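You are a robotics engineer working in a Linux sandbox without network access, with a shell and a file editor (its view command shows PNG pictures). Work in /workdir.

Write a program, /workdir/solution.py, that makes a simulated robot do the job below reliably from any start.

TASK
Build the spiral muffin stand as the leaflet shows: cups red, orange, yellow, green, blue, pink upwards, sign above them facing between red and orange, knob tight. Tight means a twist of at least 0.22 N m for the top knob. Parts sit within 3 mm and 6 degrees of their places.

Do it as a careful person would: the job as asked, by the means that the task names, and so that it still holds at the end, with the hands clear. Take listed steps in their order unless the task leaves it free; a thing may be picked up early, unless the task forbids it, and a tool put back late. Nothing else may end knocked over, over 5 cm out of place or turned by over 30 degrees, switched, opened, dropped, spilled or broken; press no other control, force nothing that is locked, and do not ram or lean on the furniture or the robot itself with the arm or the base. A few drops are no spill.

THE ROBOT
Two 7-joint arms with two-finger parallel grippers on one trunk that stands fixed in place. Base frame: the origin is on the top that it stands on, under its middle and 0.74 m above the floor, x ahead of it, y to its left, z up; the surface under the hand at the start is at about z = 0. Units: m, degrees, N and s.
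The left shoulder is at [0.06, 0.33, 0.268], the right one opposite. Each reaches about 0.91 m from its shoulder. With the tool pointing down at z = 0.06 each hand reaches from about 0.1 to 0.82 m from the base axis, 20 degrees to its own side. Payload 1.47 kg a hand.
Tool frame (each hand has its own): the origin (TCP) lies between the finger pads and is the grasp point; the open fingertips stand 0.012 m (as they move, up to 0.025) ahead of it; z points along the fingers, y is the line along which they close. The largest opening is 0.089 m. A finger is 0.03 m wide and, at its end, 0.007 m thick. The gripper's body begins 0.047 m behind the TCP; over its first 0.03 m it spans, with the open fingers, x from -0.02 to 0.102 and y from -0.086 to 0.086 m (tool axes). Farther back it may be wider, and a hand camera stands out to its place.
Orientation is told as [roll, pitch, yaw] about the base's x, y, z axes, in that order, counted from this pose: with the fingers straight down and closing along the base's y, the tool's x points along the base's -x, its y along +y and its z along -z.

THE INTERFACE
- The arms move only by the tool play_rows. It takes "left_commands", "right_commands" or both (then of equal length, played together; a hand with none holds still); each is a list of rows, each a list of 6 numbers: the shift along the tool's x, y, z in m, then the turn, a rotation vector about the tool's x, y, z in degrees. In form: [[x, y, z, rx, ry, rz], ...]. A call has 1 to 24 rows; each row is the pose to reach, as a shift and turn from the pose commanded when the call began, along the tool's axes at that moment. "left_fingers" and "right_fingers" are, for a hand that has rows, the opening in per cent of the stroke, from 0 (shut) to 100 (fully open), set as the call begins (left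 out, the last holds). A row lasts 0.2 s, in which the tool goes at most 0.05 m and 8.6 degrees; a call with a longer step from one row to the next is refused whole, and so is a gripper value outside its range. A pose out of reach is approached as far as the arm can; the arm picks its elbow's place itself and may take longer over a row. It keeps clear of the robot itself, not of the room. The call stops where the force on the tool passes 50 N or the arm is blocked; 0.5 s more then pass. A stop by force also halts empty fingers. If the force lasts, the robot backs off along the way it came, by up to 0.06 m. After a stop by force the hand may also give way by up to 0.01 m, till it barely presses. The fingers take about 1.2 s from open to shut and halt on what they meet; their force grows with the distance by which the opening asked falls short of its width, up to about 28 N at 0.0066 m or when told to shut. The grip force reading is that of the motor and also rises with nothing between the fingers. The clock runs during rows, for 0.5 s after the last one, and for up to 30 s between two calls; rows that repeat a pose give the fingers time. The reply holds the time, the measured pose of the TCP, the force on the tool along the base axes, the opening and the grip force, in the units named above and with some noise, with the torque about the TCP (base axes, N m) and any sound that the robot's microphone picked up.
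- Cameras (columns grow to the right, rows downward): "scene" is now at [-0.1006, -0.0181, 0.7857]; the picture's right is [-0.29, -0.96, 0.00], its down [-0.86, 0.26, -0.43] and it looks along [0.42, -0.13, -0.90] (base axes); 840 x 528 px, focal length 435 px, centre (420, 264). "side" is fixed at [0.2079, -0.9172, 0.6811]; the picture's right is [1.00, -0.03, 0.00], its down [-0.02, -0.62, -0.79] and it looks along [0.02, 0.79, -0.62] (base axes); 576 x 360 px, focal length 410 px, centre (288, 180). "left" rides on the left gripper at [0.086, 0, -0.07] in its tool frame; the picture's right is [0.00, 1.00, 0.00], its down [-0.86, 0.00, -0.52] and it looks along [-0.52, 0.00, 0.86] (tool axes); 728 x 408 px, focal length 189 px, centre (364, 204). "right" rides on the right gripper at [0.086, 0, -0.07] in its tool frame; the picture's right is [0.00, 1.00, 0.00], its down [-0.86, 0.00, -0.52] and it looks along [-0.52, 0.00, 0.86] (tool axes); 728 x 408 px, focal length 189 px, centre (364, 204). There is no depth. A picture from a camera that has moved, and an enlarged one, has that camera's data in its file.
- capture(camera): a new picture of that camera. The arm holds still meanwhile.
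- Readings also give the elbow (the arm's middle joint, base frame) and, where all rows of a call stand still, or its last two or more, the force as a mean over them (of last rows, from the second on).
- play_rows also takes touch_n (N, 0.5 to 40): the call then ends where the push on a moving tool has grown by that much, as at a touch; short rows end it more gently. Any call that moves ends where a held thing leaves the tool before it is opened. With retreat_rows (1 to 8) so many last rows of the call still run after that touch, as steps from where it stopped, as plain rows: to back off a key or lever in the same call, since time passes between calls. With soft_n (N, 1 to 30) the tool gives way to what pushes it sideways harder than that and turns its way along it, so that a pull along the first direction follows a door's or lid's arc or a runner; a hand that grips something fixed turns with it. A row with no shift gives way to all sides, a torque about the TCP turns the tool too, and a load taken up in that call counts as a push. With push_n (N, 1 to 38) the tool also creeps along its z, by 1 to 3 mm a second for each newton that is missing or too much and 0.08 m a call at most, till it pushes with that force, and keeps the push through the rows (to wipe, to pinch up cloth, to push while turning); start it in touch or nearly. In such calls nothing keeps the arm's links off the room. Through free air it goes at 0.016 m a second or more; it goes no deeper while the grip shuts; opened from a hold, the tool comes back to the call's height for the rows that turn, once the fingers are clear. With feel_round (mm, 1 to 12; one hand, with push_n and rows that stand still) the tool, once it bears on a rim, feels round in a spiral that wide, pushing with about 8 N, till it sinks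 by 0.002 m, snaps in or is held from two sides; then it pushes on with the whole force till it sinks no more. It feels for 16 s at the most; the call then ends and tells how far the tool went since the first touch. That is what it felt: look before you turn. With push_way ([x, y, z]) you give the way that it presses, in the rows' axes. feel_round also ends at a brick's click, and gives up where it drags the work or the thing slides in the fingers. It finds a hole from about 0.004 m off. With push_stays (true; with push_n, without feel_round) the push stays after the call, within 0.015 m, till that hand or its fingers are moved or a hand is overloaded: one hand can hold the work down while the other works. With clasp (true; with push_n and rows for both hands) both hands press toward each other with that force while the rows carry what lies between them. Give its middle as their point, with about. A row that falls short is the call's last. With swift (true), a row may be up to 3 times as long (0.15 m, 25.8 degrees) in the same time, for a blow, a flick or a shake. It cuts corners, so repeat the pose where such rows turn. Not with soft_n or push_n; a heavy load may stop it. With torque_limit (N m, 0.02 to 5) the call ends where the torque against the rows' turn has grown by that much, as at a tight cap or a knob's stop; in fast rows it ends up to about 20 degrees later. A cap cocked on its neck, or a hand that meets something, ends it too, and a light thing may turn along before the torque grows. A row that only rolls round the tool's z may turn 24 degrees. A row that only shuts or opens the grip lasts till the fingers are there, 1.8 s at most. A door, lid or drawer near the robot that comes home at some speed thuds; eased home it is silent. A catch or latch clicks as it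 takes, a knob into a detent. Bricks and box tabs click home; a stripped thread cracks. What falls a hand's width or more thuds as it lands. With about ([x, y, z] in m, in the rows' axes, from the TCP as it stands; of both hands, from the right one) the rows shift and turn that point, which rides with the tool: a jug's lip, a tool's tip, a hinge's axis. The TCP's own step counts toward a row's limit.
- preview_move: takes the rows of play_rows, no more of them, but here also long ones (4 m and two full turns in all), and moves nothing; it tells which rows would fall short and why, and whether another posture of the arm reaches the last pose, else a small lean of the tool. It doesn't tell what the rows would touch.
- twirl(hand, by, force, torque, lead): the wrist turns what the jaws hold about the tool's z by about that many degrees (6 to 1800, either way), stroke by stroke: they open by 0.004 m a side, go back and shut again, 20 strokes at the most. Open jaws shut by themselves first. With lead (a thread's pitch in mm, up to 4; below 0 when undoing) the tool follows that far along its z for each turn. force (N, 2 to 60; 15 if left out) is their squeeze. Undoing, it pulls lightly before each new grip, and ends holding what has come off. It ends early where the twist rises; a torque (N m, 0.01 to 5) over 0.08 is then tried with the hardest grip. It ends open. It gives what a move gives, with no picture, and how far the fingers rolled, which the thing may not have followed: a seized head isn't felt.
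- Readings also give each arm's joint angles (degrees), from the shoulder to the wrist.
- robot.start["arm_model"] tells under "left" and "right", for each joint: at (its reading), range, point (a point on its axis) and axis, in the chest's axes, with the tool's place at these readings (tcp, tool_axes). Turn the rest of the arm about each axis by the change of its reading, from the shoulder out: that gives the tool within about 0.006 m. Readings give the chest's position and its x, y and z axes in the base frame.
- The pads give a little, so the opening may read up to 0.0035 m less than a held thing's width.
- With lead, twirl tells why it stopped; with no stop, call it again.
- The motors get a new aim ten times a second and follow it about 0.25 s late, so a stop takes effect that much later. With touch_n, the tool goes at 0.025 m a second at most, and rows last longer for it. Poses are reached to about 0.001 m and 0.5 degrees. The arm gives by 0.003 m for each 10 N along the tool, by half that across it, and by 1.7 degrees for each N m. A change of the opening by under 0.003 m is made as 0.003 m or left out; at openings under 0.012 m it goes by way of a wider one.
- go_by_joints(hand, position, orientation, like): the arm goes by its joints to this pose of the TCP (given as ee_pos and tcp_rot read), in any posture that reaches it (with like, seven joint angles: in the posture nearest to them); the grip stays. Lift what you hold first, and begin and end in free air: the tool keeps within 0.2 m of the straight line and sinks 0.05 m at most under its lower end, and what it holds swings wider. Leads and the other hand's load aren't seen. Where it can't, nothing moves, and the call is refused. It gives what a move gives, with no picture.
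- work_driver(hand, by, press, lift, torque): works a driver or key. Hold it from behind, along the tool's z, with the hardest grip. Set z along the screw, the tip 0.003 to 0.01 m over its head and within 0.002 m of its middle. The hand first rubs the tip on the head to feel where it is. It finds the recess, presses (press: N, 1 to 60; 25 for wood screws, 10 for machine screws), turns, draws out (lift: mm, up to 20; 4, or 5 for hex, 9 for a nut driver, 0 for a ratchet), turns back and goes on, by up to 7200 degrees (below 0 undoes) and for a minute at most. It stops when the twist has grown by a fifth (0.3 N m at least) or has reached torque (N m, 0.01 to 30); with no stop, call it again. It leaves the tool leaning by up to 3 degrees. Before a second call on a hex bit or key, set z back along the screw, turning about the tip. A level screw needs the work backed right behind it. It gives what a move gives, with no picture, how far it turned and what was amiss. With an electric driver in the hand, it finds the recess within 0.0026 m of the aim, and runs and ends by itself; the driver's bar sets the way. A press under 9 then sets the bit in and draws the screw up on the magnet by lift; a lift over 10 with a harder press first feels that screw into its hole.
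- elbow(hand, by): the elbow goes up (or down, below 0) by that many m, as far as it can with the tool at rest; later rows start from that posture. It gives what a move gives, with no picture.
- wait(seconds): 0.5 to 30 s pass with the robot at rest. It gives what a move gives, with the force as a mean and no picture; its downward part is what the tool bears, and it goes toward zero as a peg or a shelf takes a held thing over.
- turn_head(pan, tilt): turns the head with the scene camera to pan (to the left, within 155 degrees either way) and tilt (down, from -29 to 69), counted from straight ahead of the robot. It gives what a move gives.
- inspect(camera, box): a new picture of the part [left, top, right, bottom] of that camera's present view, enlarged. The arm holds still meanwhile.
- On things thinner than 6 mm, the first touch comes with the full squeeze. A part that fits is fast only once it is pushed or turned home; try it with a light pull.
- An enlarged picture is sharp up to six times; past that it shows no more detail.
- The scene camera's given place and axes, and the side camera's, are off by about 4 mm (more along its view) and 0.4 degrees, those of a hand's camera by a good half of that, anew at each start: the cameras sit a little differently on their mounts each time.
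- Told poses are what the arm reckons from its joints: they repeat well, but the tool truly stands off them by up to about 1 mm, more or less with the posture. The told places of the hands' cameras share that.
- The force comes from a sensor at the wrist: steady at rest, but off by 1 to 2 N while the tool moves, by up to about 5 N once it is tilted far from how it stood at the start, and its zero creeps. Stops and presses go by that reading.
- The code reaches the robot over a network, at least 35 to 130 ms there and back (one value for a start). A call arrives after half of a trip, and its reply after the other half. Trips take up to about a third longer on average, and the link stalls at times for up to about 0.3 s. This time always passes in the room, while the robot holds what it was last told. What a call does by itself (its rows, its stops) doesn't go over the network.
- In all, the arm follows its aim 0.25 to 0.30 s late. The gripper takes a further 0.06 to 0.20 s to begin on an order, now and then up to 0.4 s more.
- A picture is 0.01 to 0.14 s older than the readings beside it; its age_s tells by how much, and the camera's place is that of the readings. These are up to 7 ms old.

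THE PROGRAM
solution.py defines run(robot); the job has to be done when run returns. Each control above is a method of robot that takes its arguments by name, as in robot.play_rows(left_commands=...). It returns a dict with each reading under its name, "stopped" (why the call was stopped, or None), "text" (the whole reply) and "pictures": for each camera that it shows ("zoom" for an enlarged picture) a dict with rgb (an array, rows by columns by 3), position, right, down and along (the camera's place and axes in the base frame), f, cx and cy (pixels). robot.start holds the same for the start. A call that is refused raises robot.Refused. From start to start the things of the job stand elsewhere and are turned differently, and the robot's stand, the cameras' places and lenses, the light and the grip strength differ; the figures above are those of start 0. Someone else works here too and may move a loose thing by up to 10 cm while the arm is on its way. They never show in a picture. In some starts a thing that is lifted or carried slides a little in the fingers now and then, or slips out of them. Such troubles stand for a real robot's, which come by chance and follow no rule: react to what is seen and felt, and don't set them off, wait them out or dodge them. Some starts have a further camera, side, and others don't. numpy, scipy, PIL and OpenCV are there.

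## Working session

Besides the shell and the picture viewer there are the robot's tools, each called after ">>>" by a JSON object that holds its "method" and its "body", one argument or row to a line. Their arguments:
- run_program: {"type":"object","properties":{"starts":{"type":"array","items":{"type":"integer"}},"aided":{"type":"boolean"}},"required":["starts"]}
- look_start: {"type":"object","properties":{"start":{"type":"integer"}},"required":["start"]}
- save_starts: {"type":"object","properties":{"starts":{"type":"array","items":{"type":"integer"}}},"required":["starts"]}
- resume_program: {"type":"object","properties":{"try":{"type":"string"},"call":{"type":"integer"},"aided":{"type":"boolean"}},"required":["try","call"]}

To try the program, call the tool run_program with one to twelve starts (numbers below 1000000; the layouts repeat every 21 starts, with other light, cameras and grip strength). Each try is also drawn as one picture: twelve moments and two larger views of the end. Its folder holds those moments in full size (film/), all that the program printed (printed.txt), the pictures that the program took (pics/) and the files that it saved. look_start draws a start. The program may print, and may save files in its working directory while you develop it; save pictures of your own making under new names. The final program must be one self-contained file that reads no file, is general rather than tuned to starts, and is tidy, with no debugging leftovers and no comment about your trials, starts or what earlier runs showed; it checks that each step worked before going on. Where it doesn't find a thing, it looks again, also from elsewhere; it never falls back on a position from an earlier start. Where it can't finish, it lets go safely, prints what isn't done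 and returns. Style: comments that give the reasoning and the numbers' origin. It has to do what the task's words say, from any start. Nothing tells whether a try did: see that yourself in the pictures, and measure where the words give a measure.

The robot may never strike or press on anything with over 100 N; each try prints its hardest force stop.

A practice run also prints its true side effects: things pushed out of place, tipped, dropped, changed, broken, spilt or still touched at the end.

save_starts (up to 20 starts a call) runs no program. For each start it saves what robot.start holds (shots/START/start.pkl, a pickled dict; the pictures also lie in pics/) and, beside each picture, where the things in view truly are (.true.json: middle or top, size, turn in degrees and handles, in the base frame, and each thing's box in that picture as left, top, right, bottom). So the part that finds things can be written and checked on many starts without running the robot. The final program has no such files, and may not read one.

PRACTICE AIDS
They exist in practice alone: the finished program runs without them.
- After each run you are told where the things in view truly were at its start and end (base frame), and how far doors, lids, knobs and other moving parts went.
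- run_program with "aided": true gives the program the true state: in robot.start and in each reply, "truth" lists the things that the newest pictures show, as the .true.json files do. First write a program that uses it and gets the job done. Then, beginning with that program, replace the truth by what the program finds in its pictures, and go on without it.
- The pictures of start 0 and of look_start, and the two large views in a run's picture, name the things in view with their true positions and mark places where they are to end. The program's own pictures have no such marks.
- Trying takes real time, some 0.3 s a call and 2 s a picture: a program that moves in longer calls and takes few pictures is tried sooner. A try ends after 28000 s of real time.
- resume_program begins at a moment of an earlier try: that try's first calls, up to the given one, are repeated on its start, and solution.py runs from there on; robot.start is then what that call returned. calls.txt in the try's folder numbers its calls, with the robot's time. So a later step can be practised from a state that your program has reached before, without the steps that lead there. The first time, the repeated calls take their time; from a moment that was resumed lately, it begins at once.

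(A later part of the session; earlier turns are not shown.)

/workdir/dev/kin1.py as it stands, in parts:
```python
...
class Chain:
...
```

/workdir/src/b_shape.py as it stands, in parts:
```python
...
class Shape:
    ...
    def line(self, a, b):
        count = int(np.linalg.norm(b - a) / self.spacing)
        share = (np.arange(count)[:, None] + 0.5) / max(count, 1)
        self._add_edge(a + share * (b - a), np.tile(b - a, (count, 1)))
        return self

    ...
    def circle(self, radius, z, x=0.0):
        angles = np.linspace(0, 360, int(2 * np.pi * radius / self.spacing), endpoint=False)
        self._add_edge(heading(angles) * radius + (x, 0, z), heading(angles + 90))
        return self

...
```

View /tmp/a.png

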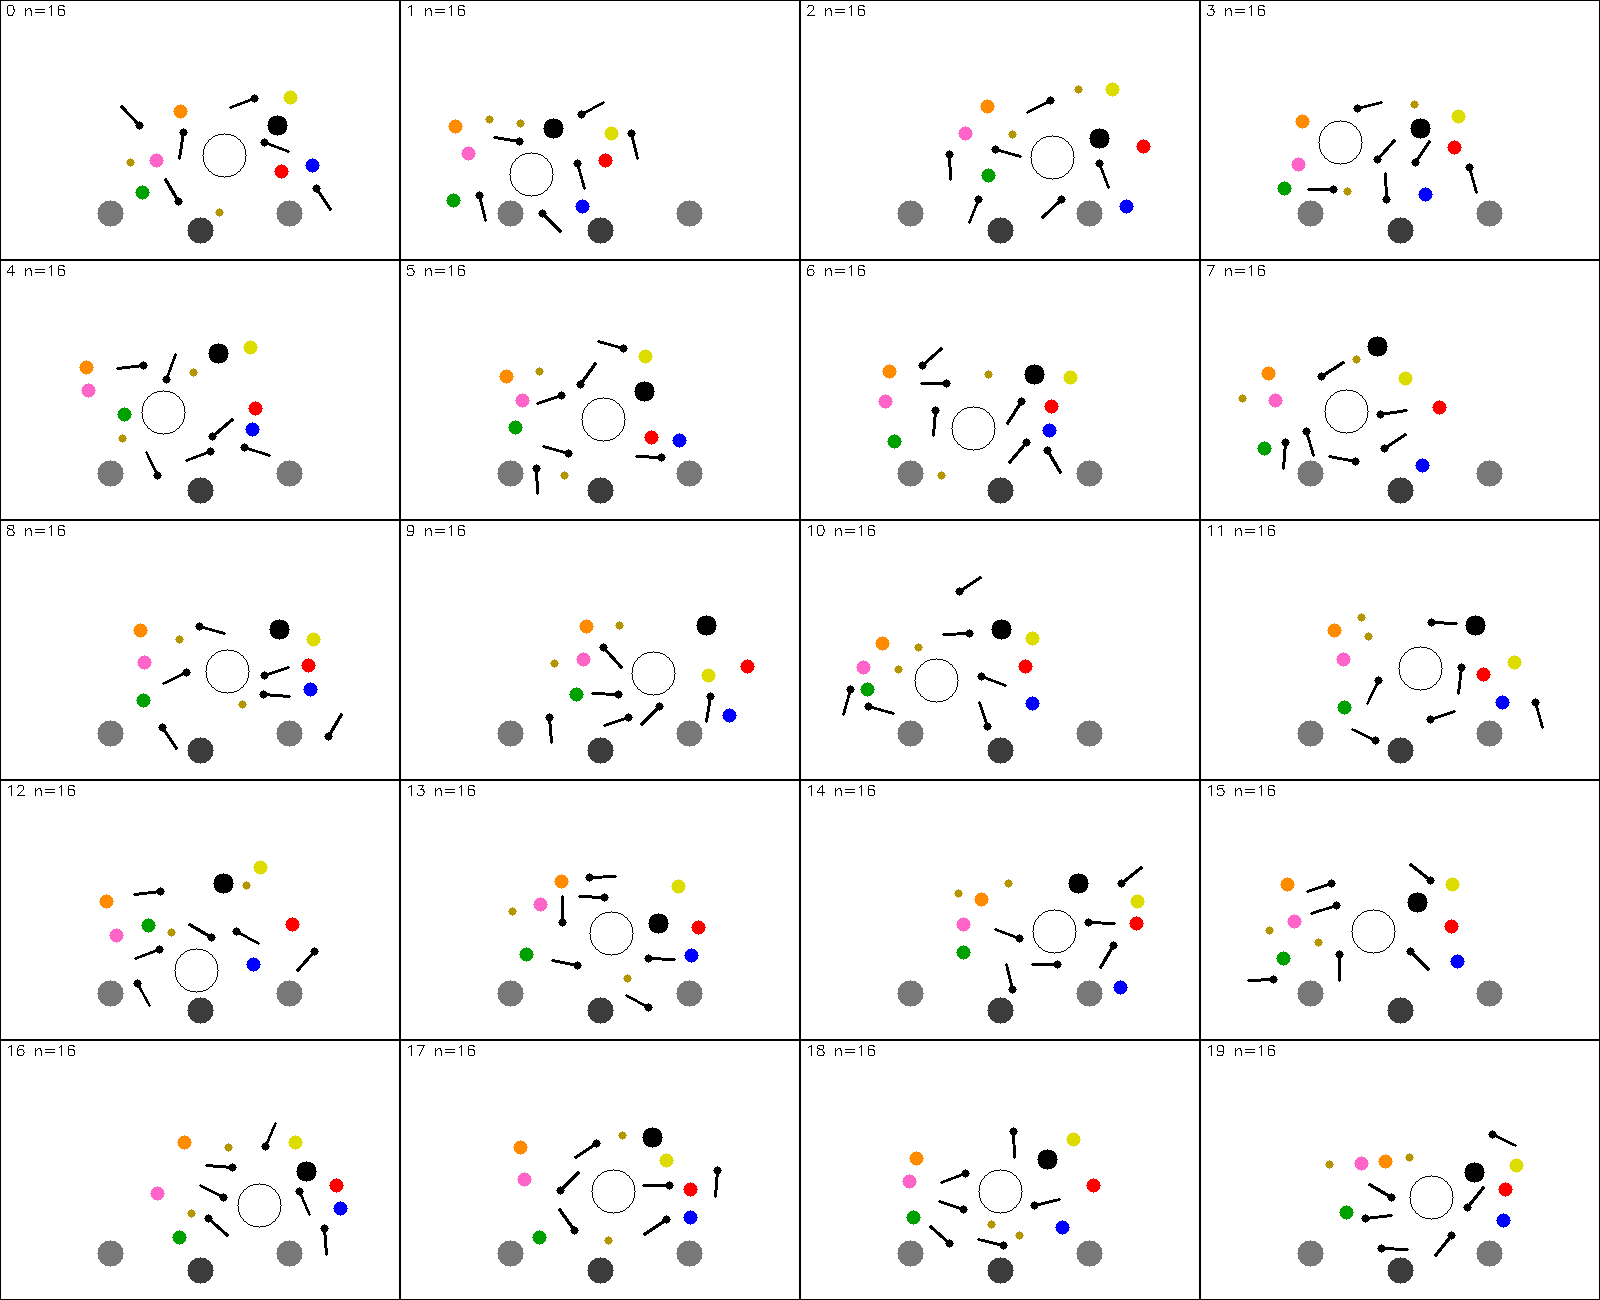

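```bash
cd /workdir; cat > dev/rect.py <<'E'
import pickle,numpy as np,cv2,sys
def rect(p,z=0.0,k=300,x0=1.0,x1=-0.3,y0=1.0,y1=-1.0):
    X,Y=np.meshgrid(np.arange(x0,x1,-1/k),np.arange(y0,y1,-1/k),indexing='ij')
    d=np.stack([X,Y,X*0+z],-1)-p['position'];a=d@p['along'];a=np.where(a>1e-3,a,1e-3)
    u=p['cx']-.5+p['f']*(d@p['right'])/a;v=p['cy']-.5+p['f']*(d@p['down'])/a
    im=cv2.remap(p['rgb'],u.astype('f4'),v.astype('f4'),cv2.INTER_LINEAR)[...,::-1].copy()
    for x in np.arange(-.2,1,.2): cv2.line(im,(0,int((x0-x)*k)),(8,int((x0-x)*k)),(0,255,255))
    for y in np.arange(-.8,1,.2): cv2.line(im,(int((y0-y)*k),0),(int((y0-y)*k),8),(0,255,255))
    cv2.circle(im,(int(y0*k),int(x0*k)),3,(0,0,255),-1)
    return im
if __name__=='__main__':
    rows=[]
    for s in (0,1,9,12):
        st=pickle.load(open(f'shots/{s}/start.pkl','rb'))
        rows.append(np.hstack([rect(st['pictures'][c]) for c in('scene','left','right')]))
    cv2.imwrite('/tmp/a.png',np.vstack(rows))
E
python dev/rect.py; python - <<'E'
import pickle,numpy as np
exec(open('/workdir/dev/lib0.py').read());exec(open('/workdir/dev/kin1.py').read())
st=pickle.load(open('/workdir/shots/1/start.pkl','rb'))
for h in('left','right'):
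    c=Chain(st['arm_model'][h],np.array(st['chest position']));print(c.points.round(4),c.axes,c.tcp,c.tool,sep='\n')
for s in range(20):
    st=pickle.load(open(f'/workdir/shots/{s}/start.pkl','rb'));print(s,st['left_ee_pos'],st['right_ee_pos'],st['left_joint angles'],st['head pan, tilt'],st['chest position'],list(st['pictures']))
E
```

```text
[[ 0.06    0.3301  0.2678]
 [ 0.06    0.3301  0.2678]
 [ 0.06    0.3301  0.5608]
 [ 0.1126  0.3301  0.5609]
 [ 0.0351  0.3301  0.9033]
 [ 0.0351  0.3301  0.9033]
 [-0.0409  0.3301  1.0004]]
[[ 0.  0. -1.]
 [ 0.  1.  0.]
 [-0. -0. -1.]
 [ 0.  1.  0.]
 [ 0.  0. -1.]
 [ 0.  1.  0.]
 [-0.  0. -1.]]
[-0.04096866  0.3301143   1.15020708]
[[-1. -0.  0.]
 [ 0. -1. -0.]
 [ 0. -0.  1.]]
[[ 0.06   -0.3299  0.2678]
 [ 0.06   -0.3299  0.2678]
 [ 0.06   -0.3299  0.5608]
 [ 0.1126 -0.3299  0.5608]
 [ 0.0351 -0.3299  0.9033]
 [ 0.0351 -0.3299  0.9033]
 [-0.0409 -0.3299  1.0003]]
[[ 0.  0.  1.]
 [-0.  1.  0.]
 [ 0.  0.  1.]
 [-0.  1. -0.]
 [ 0.  0.  1.]
 [-0.  1. -0.]
 [ 0.  0.  1.]]
[-0.04095643 -0.32986453  1.15007773]
[[-1.  0.  0.]
 [-0. -1.  0.]
 [ 0.  0.  1.]]
0 [0.3814, 0.0883, 0.3538] [0.3466, -0.1817, 0.3592] [47.9, -14.9, -9.3, 111.5, -2.4, 83.2, -140.9] [-17.0, 64.3] [-0.0001, 0.0001, 0.2679] ['scene', 'right', 'left', 'side']
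1 [0.4237, 0.5062, 0.2881] [0.3901, 0.0333, 0.2865] [-32.2, -14.3, 5.7, 121.9, 1.5, 72.5, 152.8] [23.4, 65.1] [0.0, 0.0001, 0.2678] ['scene', 'right', 'left', 'side']
2 [0.4625, 0.0189, 0.3113] [0.3408, -0.3133, 0.3559] [26.3, 5.8, 12.1, 96.5, -1.3, 77.8, -141.4] [-28.0, 60.2] [-0.0, -0.0, 0.2681] ['scene', 'right', 'left', 'side']
3 [0.4104, 0.4919, 0.2705] [0.4594, 0.0516, 0.2707] [-43.8, -18.3, 16.8, 127.7, 5.6, 70.1, 150.2] [19.5, 62.2] [-0.0003, -0.0, 0.268] ['scene', 'right', 'left', 'side']
4 [0.4004, 0.3596, 0.3274] [0.5205, -0.0704, 0.3551] [57.9, -42.3, -43.5, 124.4, -27.6, 89.2, -156.8] [5.6, 64.1] [-0.0001, -0.0001, 0.268] ['scene', 'right', 'left', 'side']
5 [0.4863, 0.3849, 0.3046] [0.3879, -0.0562, 0.3439] [-65.2, -16.4, 51.0, 114.4, 13.1, 76.4, 161.5] [4.7, 65.3] [-0.0, -0.0, 0.2679] ['scene', 'right', 'left', 'side']
6 [0.3507, 0.3021, 0.3325] [0.5094, -0.0379, 0.2671] [56.0, -46.8, -32.4, 130.7, -23.0, 91.2, -148.0] [12.3, 65.4] [-0.0, -0.0001, 0.2681] ['scene', 'right', 'left', 'side']
7 [0.3599, 0.545, 0.3062] [0.4561, 0.0794, 0.2585] [-52.6, -22.1, 14.1, 125.1, 5.4, 76.5, 139.3] [23.5, 63.9] [-0.0001, 0.0001, 0.2681] ['scene', 'right', 'left', 'side']
8 [0.549, 0.0192, 0.27] [0.3719, -0.4601, 0.3121] [10.5, 22.6, 28.0, 83.2, -10.7, 76.8, -140.9] [-15.7, 66.1] [0.0002, -0.0001, 0.2678] ['scene', 'right', 'left', 'side']
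9 [0.3864, -0.0627, 0.3063] [0.3374, -0.5243, 0.297] [44.8, 6.1, 5.8, 96.7, -0.6, 77.2, -129.3] [-24.1, 66.1] [-0.0, 0.0001, 0.2682] ['scene', 'right', 'left', 'side']
10 [0.3677, 0.5245, 0.3267] [0.4557, 0.0801, 0.2747] [-48.3, -23.0, 12.9, 122.6, 5.1, 79.9, 142.8] [20.5, 62.0] [-0.0001, -0.0001, 0.268] ['scene', 'right', 'left', 'side']
11 [0.435, 0.1585, 0.2727] [0.3487, -0.178, 0.3559] [39.5, -12.9, -13.7, 122.7, -3.2, 69.8, -152.7] [-17.3, 66.0] [0.0002, -0.0001, 0.2681] ['scene', 'right', 'left', 'side']
12 [0.4405, 0.1422, 0.2547] [0.4096, -0.2152, 0.3173] [46.6, -10.2, -19.1, 122.9, -3.6, 66.8, -150.8] [-11.9, 66.6] [0.0001, -0.0, 0.2682] ['scene', 'right', 'left', 'side']
13 [0.4014, 0.2317, 0.277] [0.4323, -0.1652, 0.2539] [36.7, -25.2, -17.5, 132.0, -7.7, 72.3, -156.8] [-3.0, 65.7] [0.0001, -0.0, 0.268] ['scene', 'right', 'left', 'side']
14 [0.459, -0.0616, 0.2296] [0.3528, -0.5194, 0.3081] [34.8, 17.4, 11.2, 94.9, -3.6, 68.1, -133.1] [-27.4, 62.2] [0.0, -0.0001, 0.2679] ['scene', 'right', 'left', 'side']
15 [0.3817, 0.3665, 0.3381] [0.3878, 0.0532, 0.3597] [-54.5, -38.5, 33.4, 125.8, 20.1, 87.9, 152.0] [15.2, 61.3] [-0.0, -0.0001, 0.2679] ['scene', 'right', 'left', 'side']
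16 [0.3866, -0.0612, 0.2917] [0.4017, -0.4293, 0.3036] [45.2, 6.0, 5.3, 99.3, -0.5, 74.7, -129.5] [-31.2, 65.7] [0.0, 0.0, 0.2681] ['scene', 'right', 'left', 'side']
17 [0.3893, 0.0478, 0.2798] [0.3572, -0.2939, 0.3293] [32.5, -8.6, 7.6, 117.6, 1.1, 70.9, -140.3] [-6.6, 63.6] [0.0001, -0.0002, 0.2681] ['scene', 'right', 'left', 'side']
18 [0.3464, 0.1821, 0.3326] [0.3726, -0.1196, 0.3015] [50.8, -32.3, -17.4, 127.7, -9.2, 83.5, -143.0] [1.2, 63.4] [-0.0, -0.0001, 0.2681] ['scene', 'right', 'left', 'side']
19 [0.4625, 0.0184, 0.2971] [0.3532, -0.2995, 0.3255] [27.9, 5.9, 10.5, 98.6, -1.1, 75.6, -141.5] [-15.8, 63.8] [0.0, -0.0, 0.2679] ['scene', 'right', 'left', 'side']
```

View /tmp/a.png

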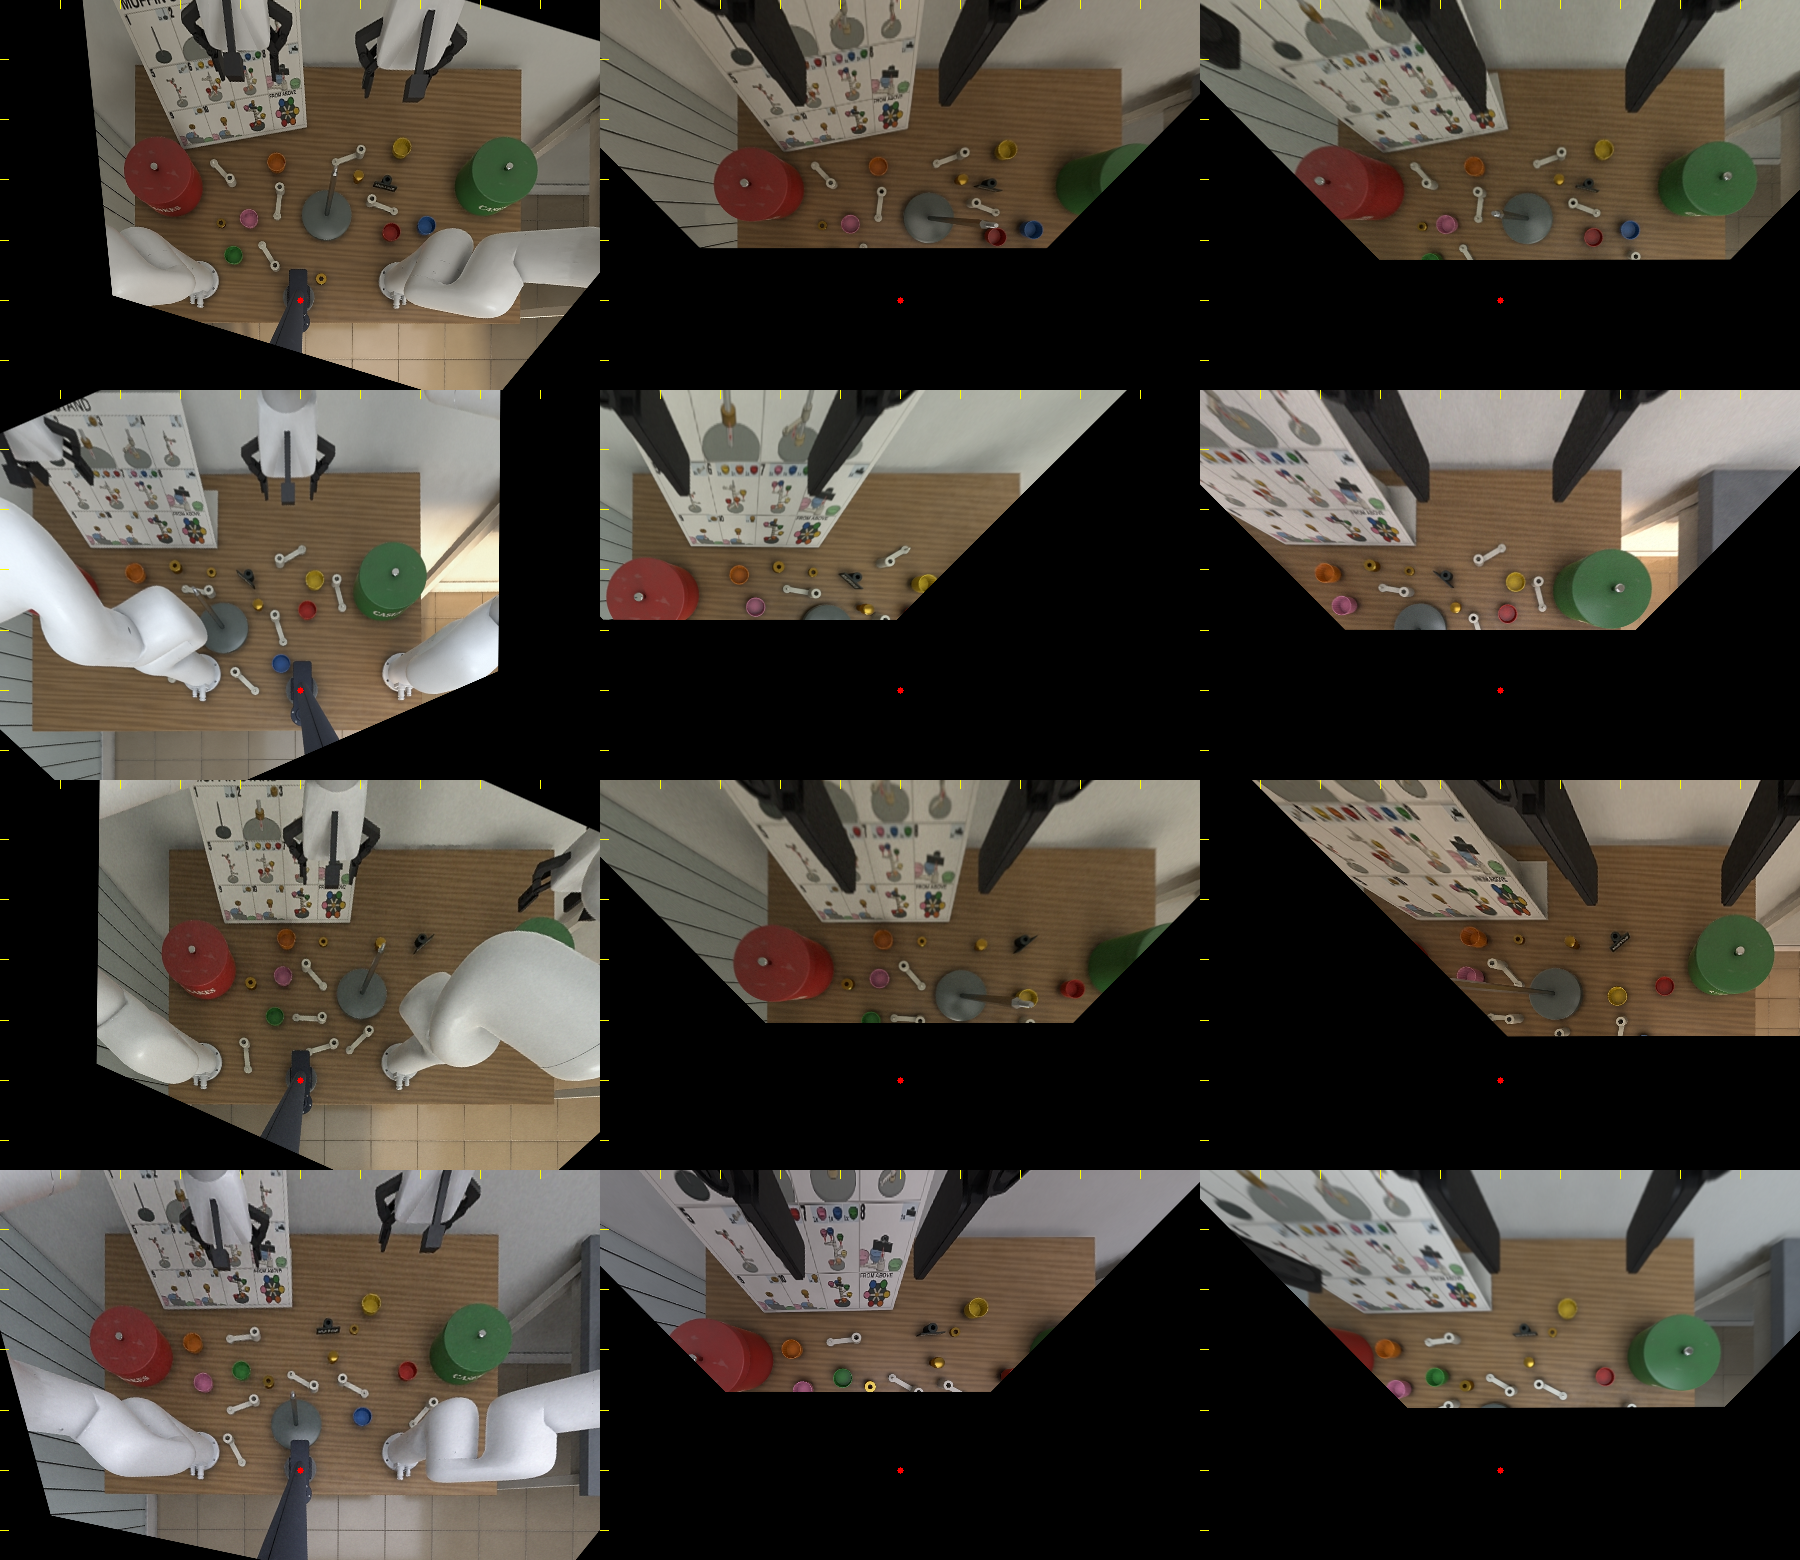

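```bash
cd /workdir; cat dev/dims2.py | head -80; grep -n "twirl\|strokes\|rolled" runs/010_start18/printed.txt runs/011_start18/printed.txt | cut -c1-600 | head; cat runs/011_start18/calls.txt | tail -8 | cut -c1-250; ls runs/011_start18 runs/011_start18/film
```

```text
exec(open('dev/dims_head.py').read())
S=pickle.load(open('runs/009_start18/shots.pkl','rb'))
def knob(d): return Shape(1).turned([(d['rn'],0),(d['rn'],d['zn'])]).turned([(d['rh'],d['zn']),(d['rh'],d['zh']),(d['rt'],d['zt'])])
D=dict(rn=10,zn=14,rh=16,zh=26,rt=12,zt=30)
K=[s for s in S if s['tag']=='knob']
# rough place by triangulating the head's middle
A=np.zeros((3,3));B=np.zeros(3)
for s,uv in zip(K,((450,262),(355,280),(280,215))):
    v=View(s['pic'],'l');d=unit(v.pose[:3,:3]@np.r_[(np.array(uv)-v.centre)/v.f,1]);M=np.eye(3)-np.outer(d,d);A+=M;B+=M@v.pose[:3,3]
c=np.linalg.solve(A,B)*1e3;print(c)
parts={'knob':[c[0],c[1],0]};obs=[(s,knob,'knob') for s in K];SHOW=(0,1,2);REACH=(30,30,25,25,16,10,6,4,3)
exec(open('dev/dims_tail.py').read().replace("lam=np.full(len(x),3.)","lam=np.full(len(x),.3);lam[:6]=300"))
a=cv2.imread('/tmp/a.png')
S=pickle.load(open('runs/008_start18/shots.pkl','rb'));S7=pickle.load(open('runs/007_start18/shots.pkl','rb'))
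ims=[]
F=Shape(4).turned([(82,0),(82,12)])
for s in (S7[1],S7[3]):
    v=View(s['pic'],'r',np.r_[-.00015,.001,.001,-.1,-.05,-.23]);uv=v.project([.29,0,0]).astype(int);im=cv2.resize(s['pic']['rgb'][...,::-1],None,fx=4,fy=4,interpolation=cv2.INTER_CUBIC)
    for u in v.edges(F,upright(.29,-.0005,0,0))[1]: cv2.circle(im,tuple((u*4+1.5).astype(int)),1,(0,255,0),-1)
    ims.append(im[max(0,uv[1]*4-280):,uv[0]*4-500:uv[0]*4+500][:560])
s=[s for s in pickle.load(open('runs/009_start18/shots.pkl','rb')) if s['tag']=='cupon'][0];ims.append(s['pic']['rgb'][...,::-1][120:,:720])
grid(ims,3);cv2.imwrite('/tmp/a.png',np.vstack([a,cv2.imread('/tmp/a.png')]))
runs/010_start18/printed.txt:45:twirl t 242.1 p [0.29, -0.0, 0.2776] rot [0.4, 0.4, 19.9] F [-0.7, 0.7, 0.6] T [-0.12, -0.1, 0.0] w 0.05 g 0.1 stop None ['fingers rolled: 1080.0', 'strokes: 7']
runs/010_start18/printed.txt:46:  bottom 0.23924095982390545 ['stopped', 'text', 'time', 'chest position', 'chest axes', 'head pan, tilt', 'fingers rolled', 'strokes', 'truth', 'pictures']
runs/010_start18/printed.txt:48:twirl t 308.1 p [0.2906, -0.0003, 0.2748] rot [0.1, 0.5, -30.6] F [-0.1, 0.5, 0.6] T [-0.09, -0.01, 0.0] w 0.0496 g 0.2 stop None ['fingers rolled: 950.0', 'strokes: 6']
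runs/010_start18/printed.txt:49:  bottom 0.23644095982390542 ['stopped', 'text', 'time', 'chest position', 'chest axes', 'head pan, tilt', 'fingers rolled', 'strokes', 'truth', 'pictures']
runs/010_start18/printed.txt:51:twirl t 355.1 p [0.2901, 0.0005, 0.2742] rot [0.4, -0.3, 138.4] F [-0.1, 0.9, 0.5] T [-0.15, -0.01, 0.0] w 0.0488 g 0.0 stop the twist at the wrist rose to the torque asked for ['fingers rolled: 362.0', 'strokes: 5', 'stopped: the twist at the wrist rose to the torque asked for']
runs/010_start18/printed.txt:52:  bottom 0.23584095982390543 ['stopped', 'text', 'time', 'chest position', 'chest axes', 'head pan, tilt', 'fingers rolled', 'strokes', 'truth', 'pictures']
runs/010_start18/printed.txt:54:twirl t 368.4 p [0.2905, 0.0006, 0.275] rot [0.3, -0.2, 126.7] F [-0.1, 0.5, 0.5] T [-0.07, -0.01, 0.01] w 0.0492 g 0.1 stop the twist at the wrist rose to the torque asked for ['fingers rolled: 0.0', 'strokes: 2', 'stopped: the twist at the wrist rose to the torque asked for']
runs/010_start18/printed.txt:55:  bottom 0.23664095982390546 ['stopped', 'text', 'time', 'chest position', 'chest axes', 'head pan, tilt', 'fingers rolled', 'strokes', 'truth', 'pictures']
132 184.8 s play_rows
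133 186.2 s play_rows
134 187.9 s play_rows
135 190.4 s play_rows
136 195.8 s play_rows
137 197.1 s play_rows
138 197.2 s capture
139 198.4 s play_rows
runs/011_start18:
calls.txt
film
film.png
pics
printed.txt
solution.py

runs/011_start18/film:
00_117s.png
01_124s.png
02_137s.png
03_145s.png
04_147s.png
05_154s.png
06_164s.png
07_166s.png
08_181s.png
09_182s.png
10_197s.png
11_198s.png
```

```bash
cd /workdir; python - <<'E'
import pickle,cv2,numpy as np
ims=[]
for r in ('007','008','009','010'):
    for s in pickle.load(open(f'runs/{r}_start18/shots.pkl','rb')):
        im=cv2.resize(s['pic']['rgb'][...,::-1],(364,204),interpolation=cv2.INTER_AREA)
        cv2.putText(im,f"{r} {len(ims)} {s['tag']} {s['cam']}",(3,12),0,.4,(0,255,255));ims.append(im)
while len(ims)%5: ims.append(ims[0]*0)
print(len(ims))
cv2.imwrite('/tmp/a.png',np.vstack([np.hstack(ims[i:i+5]) for i in range(0,len(ims),5)]))
E
```

```text
50
```

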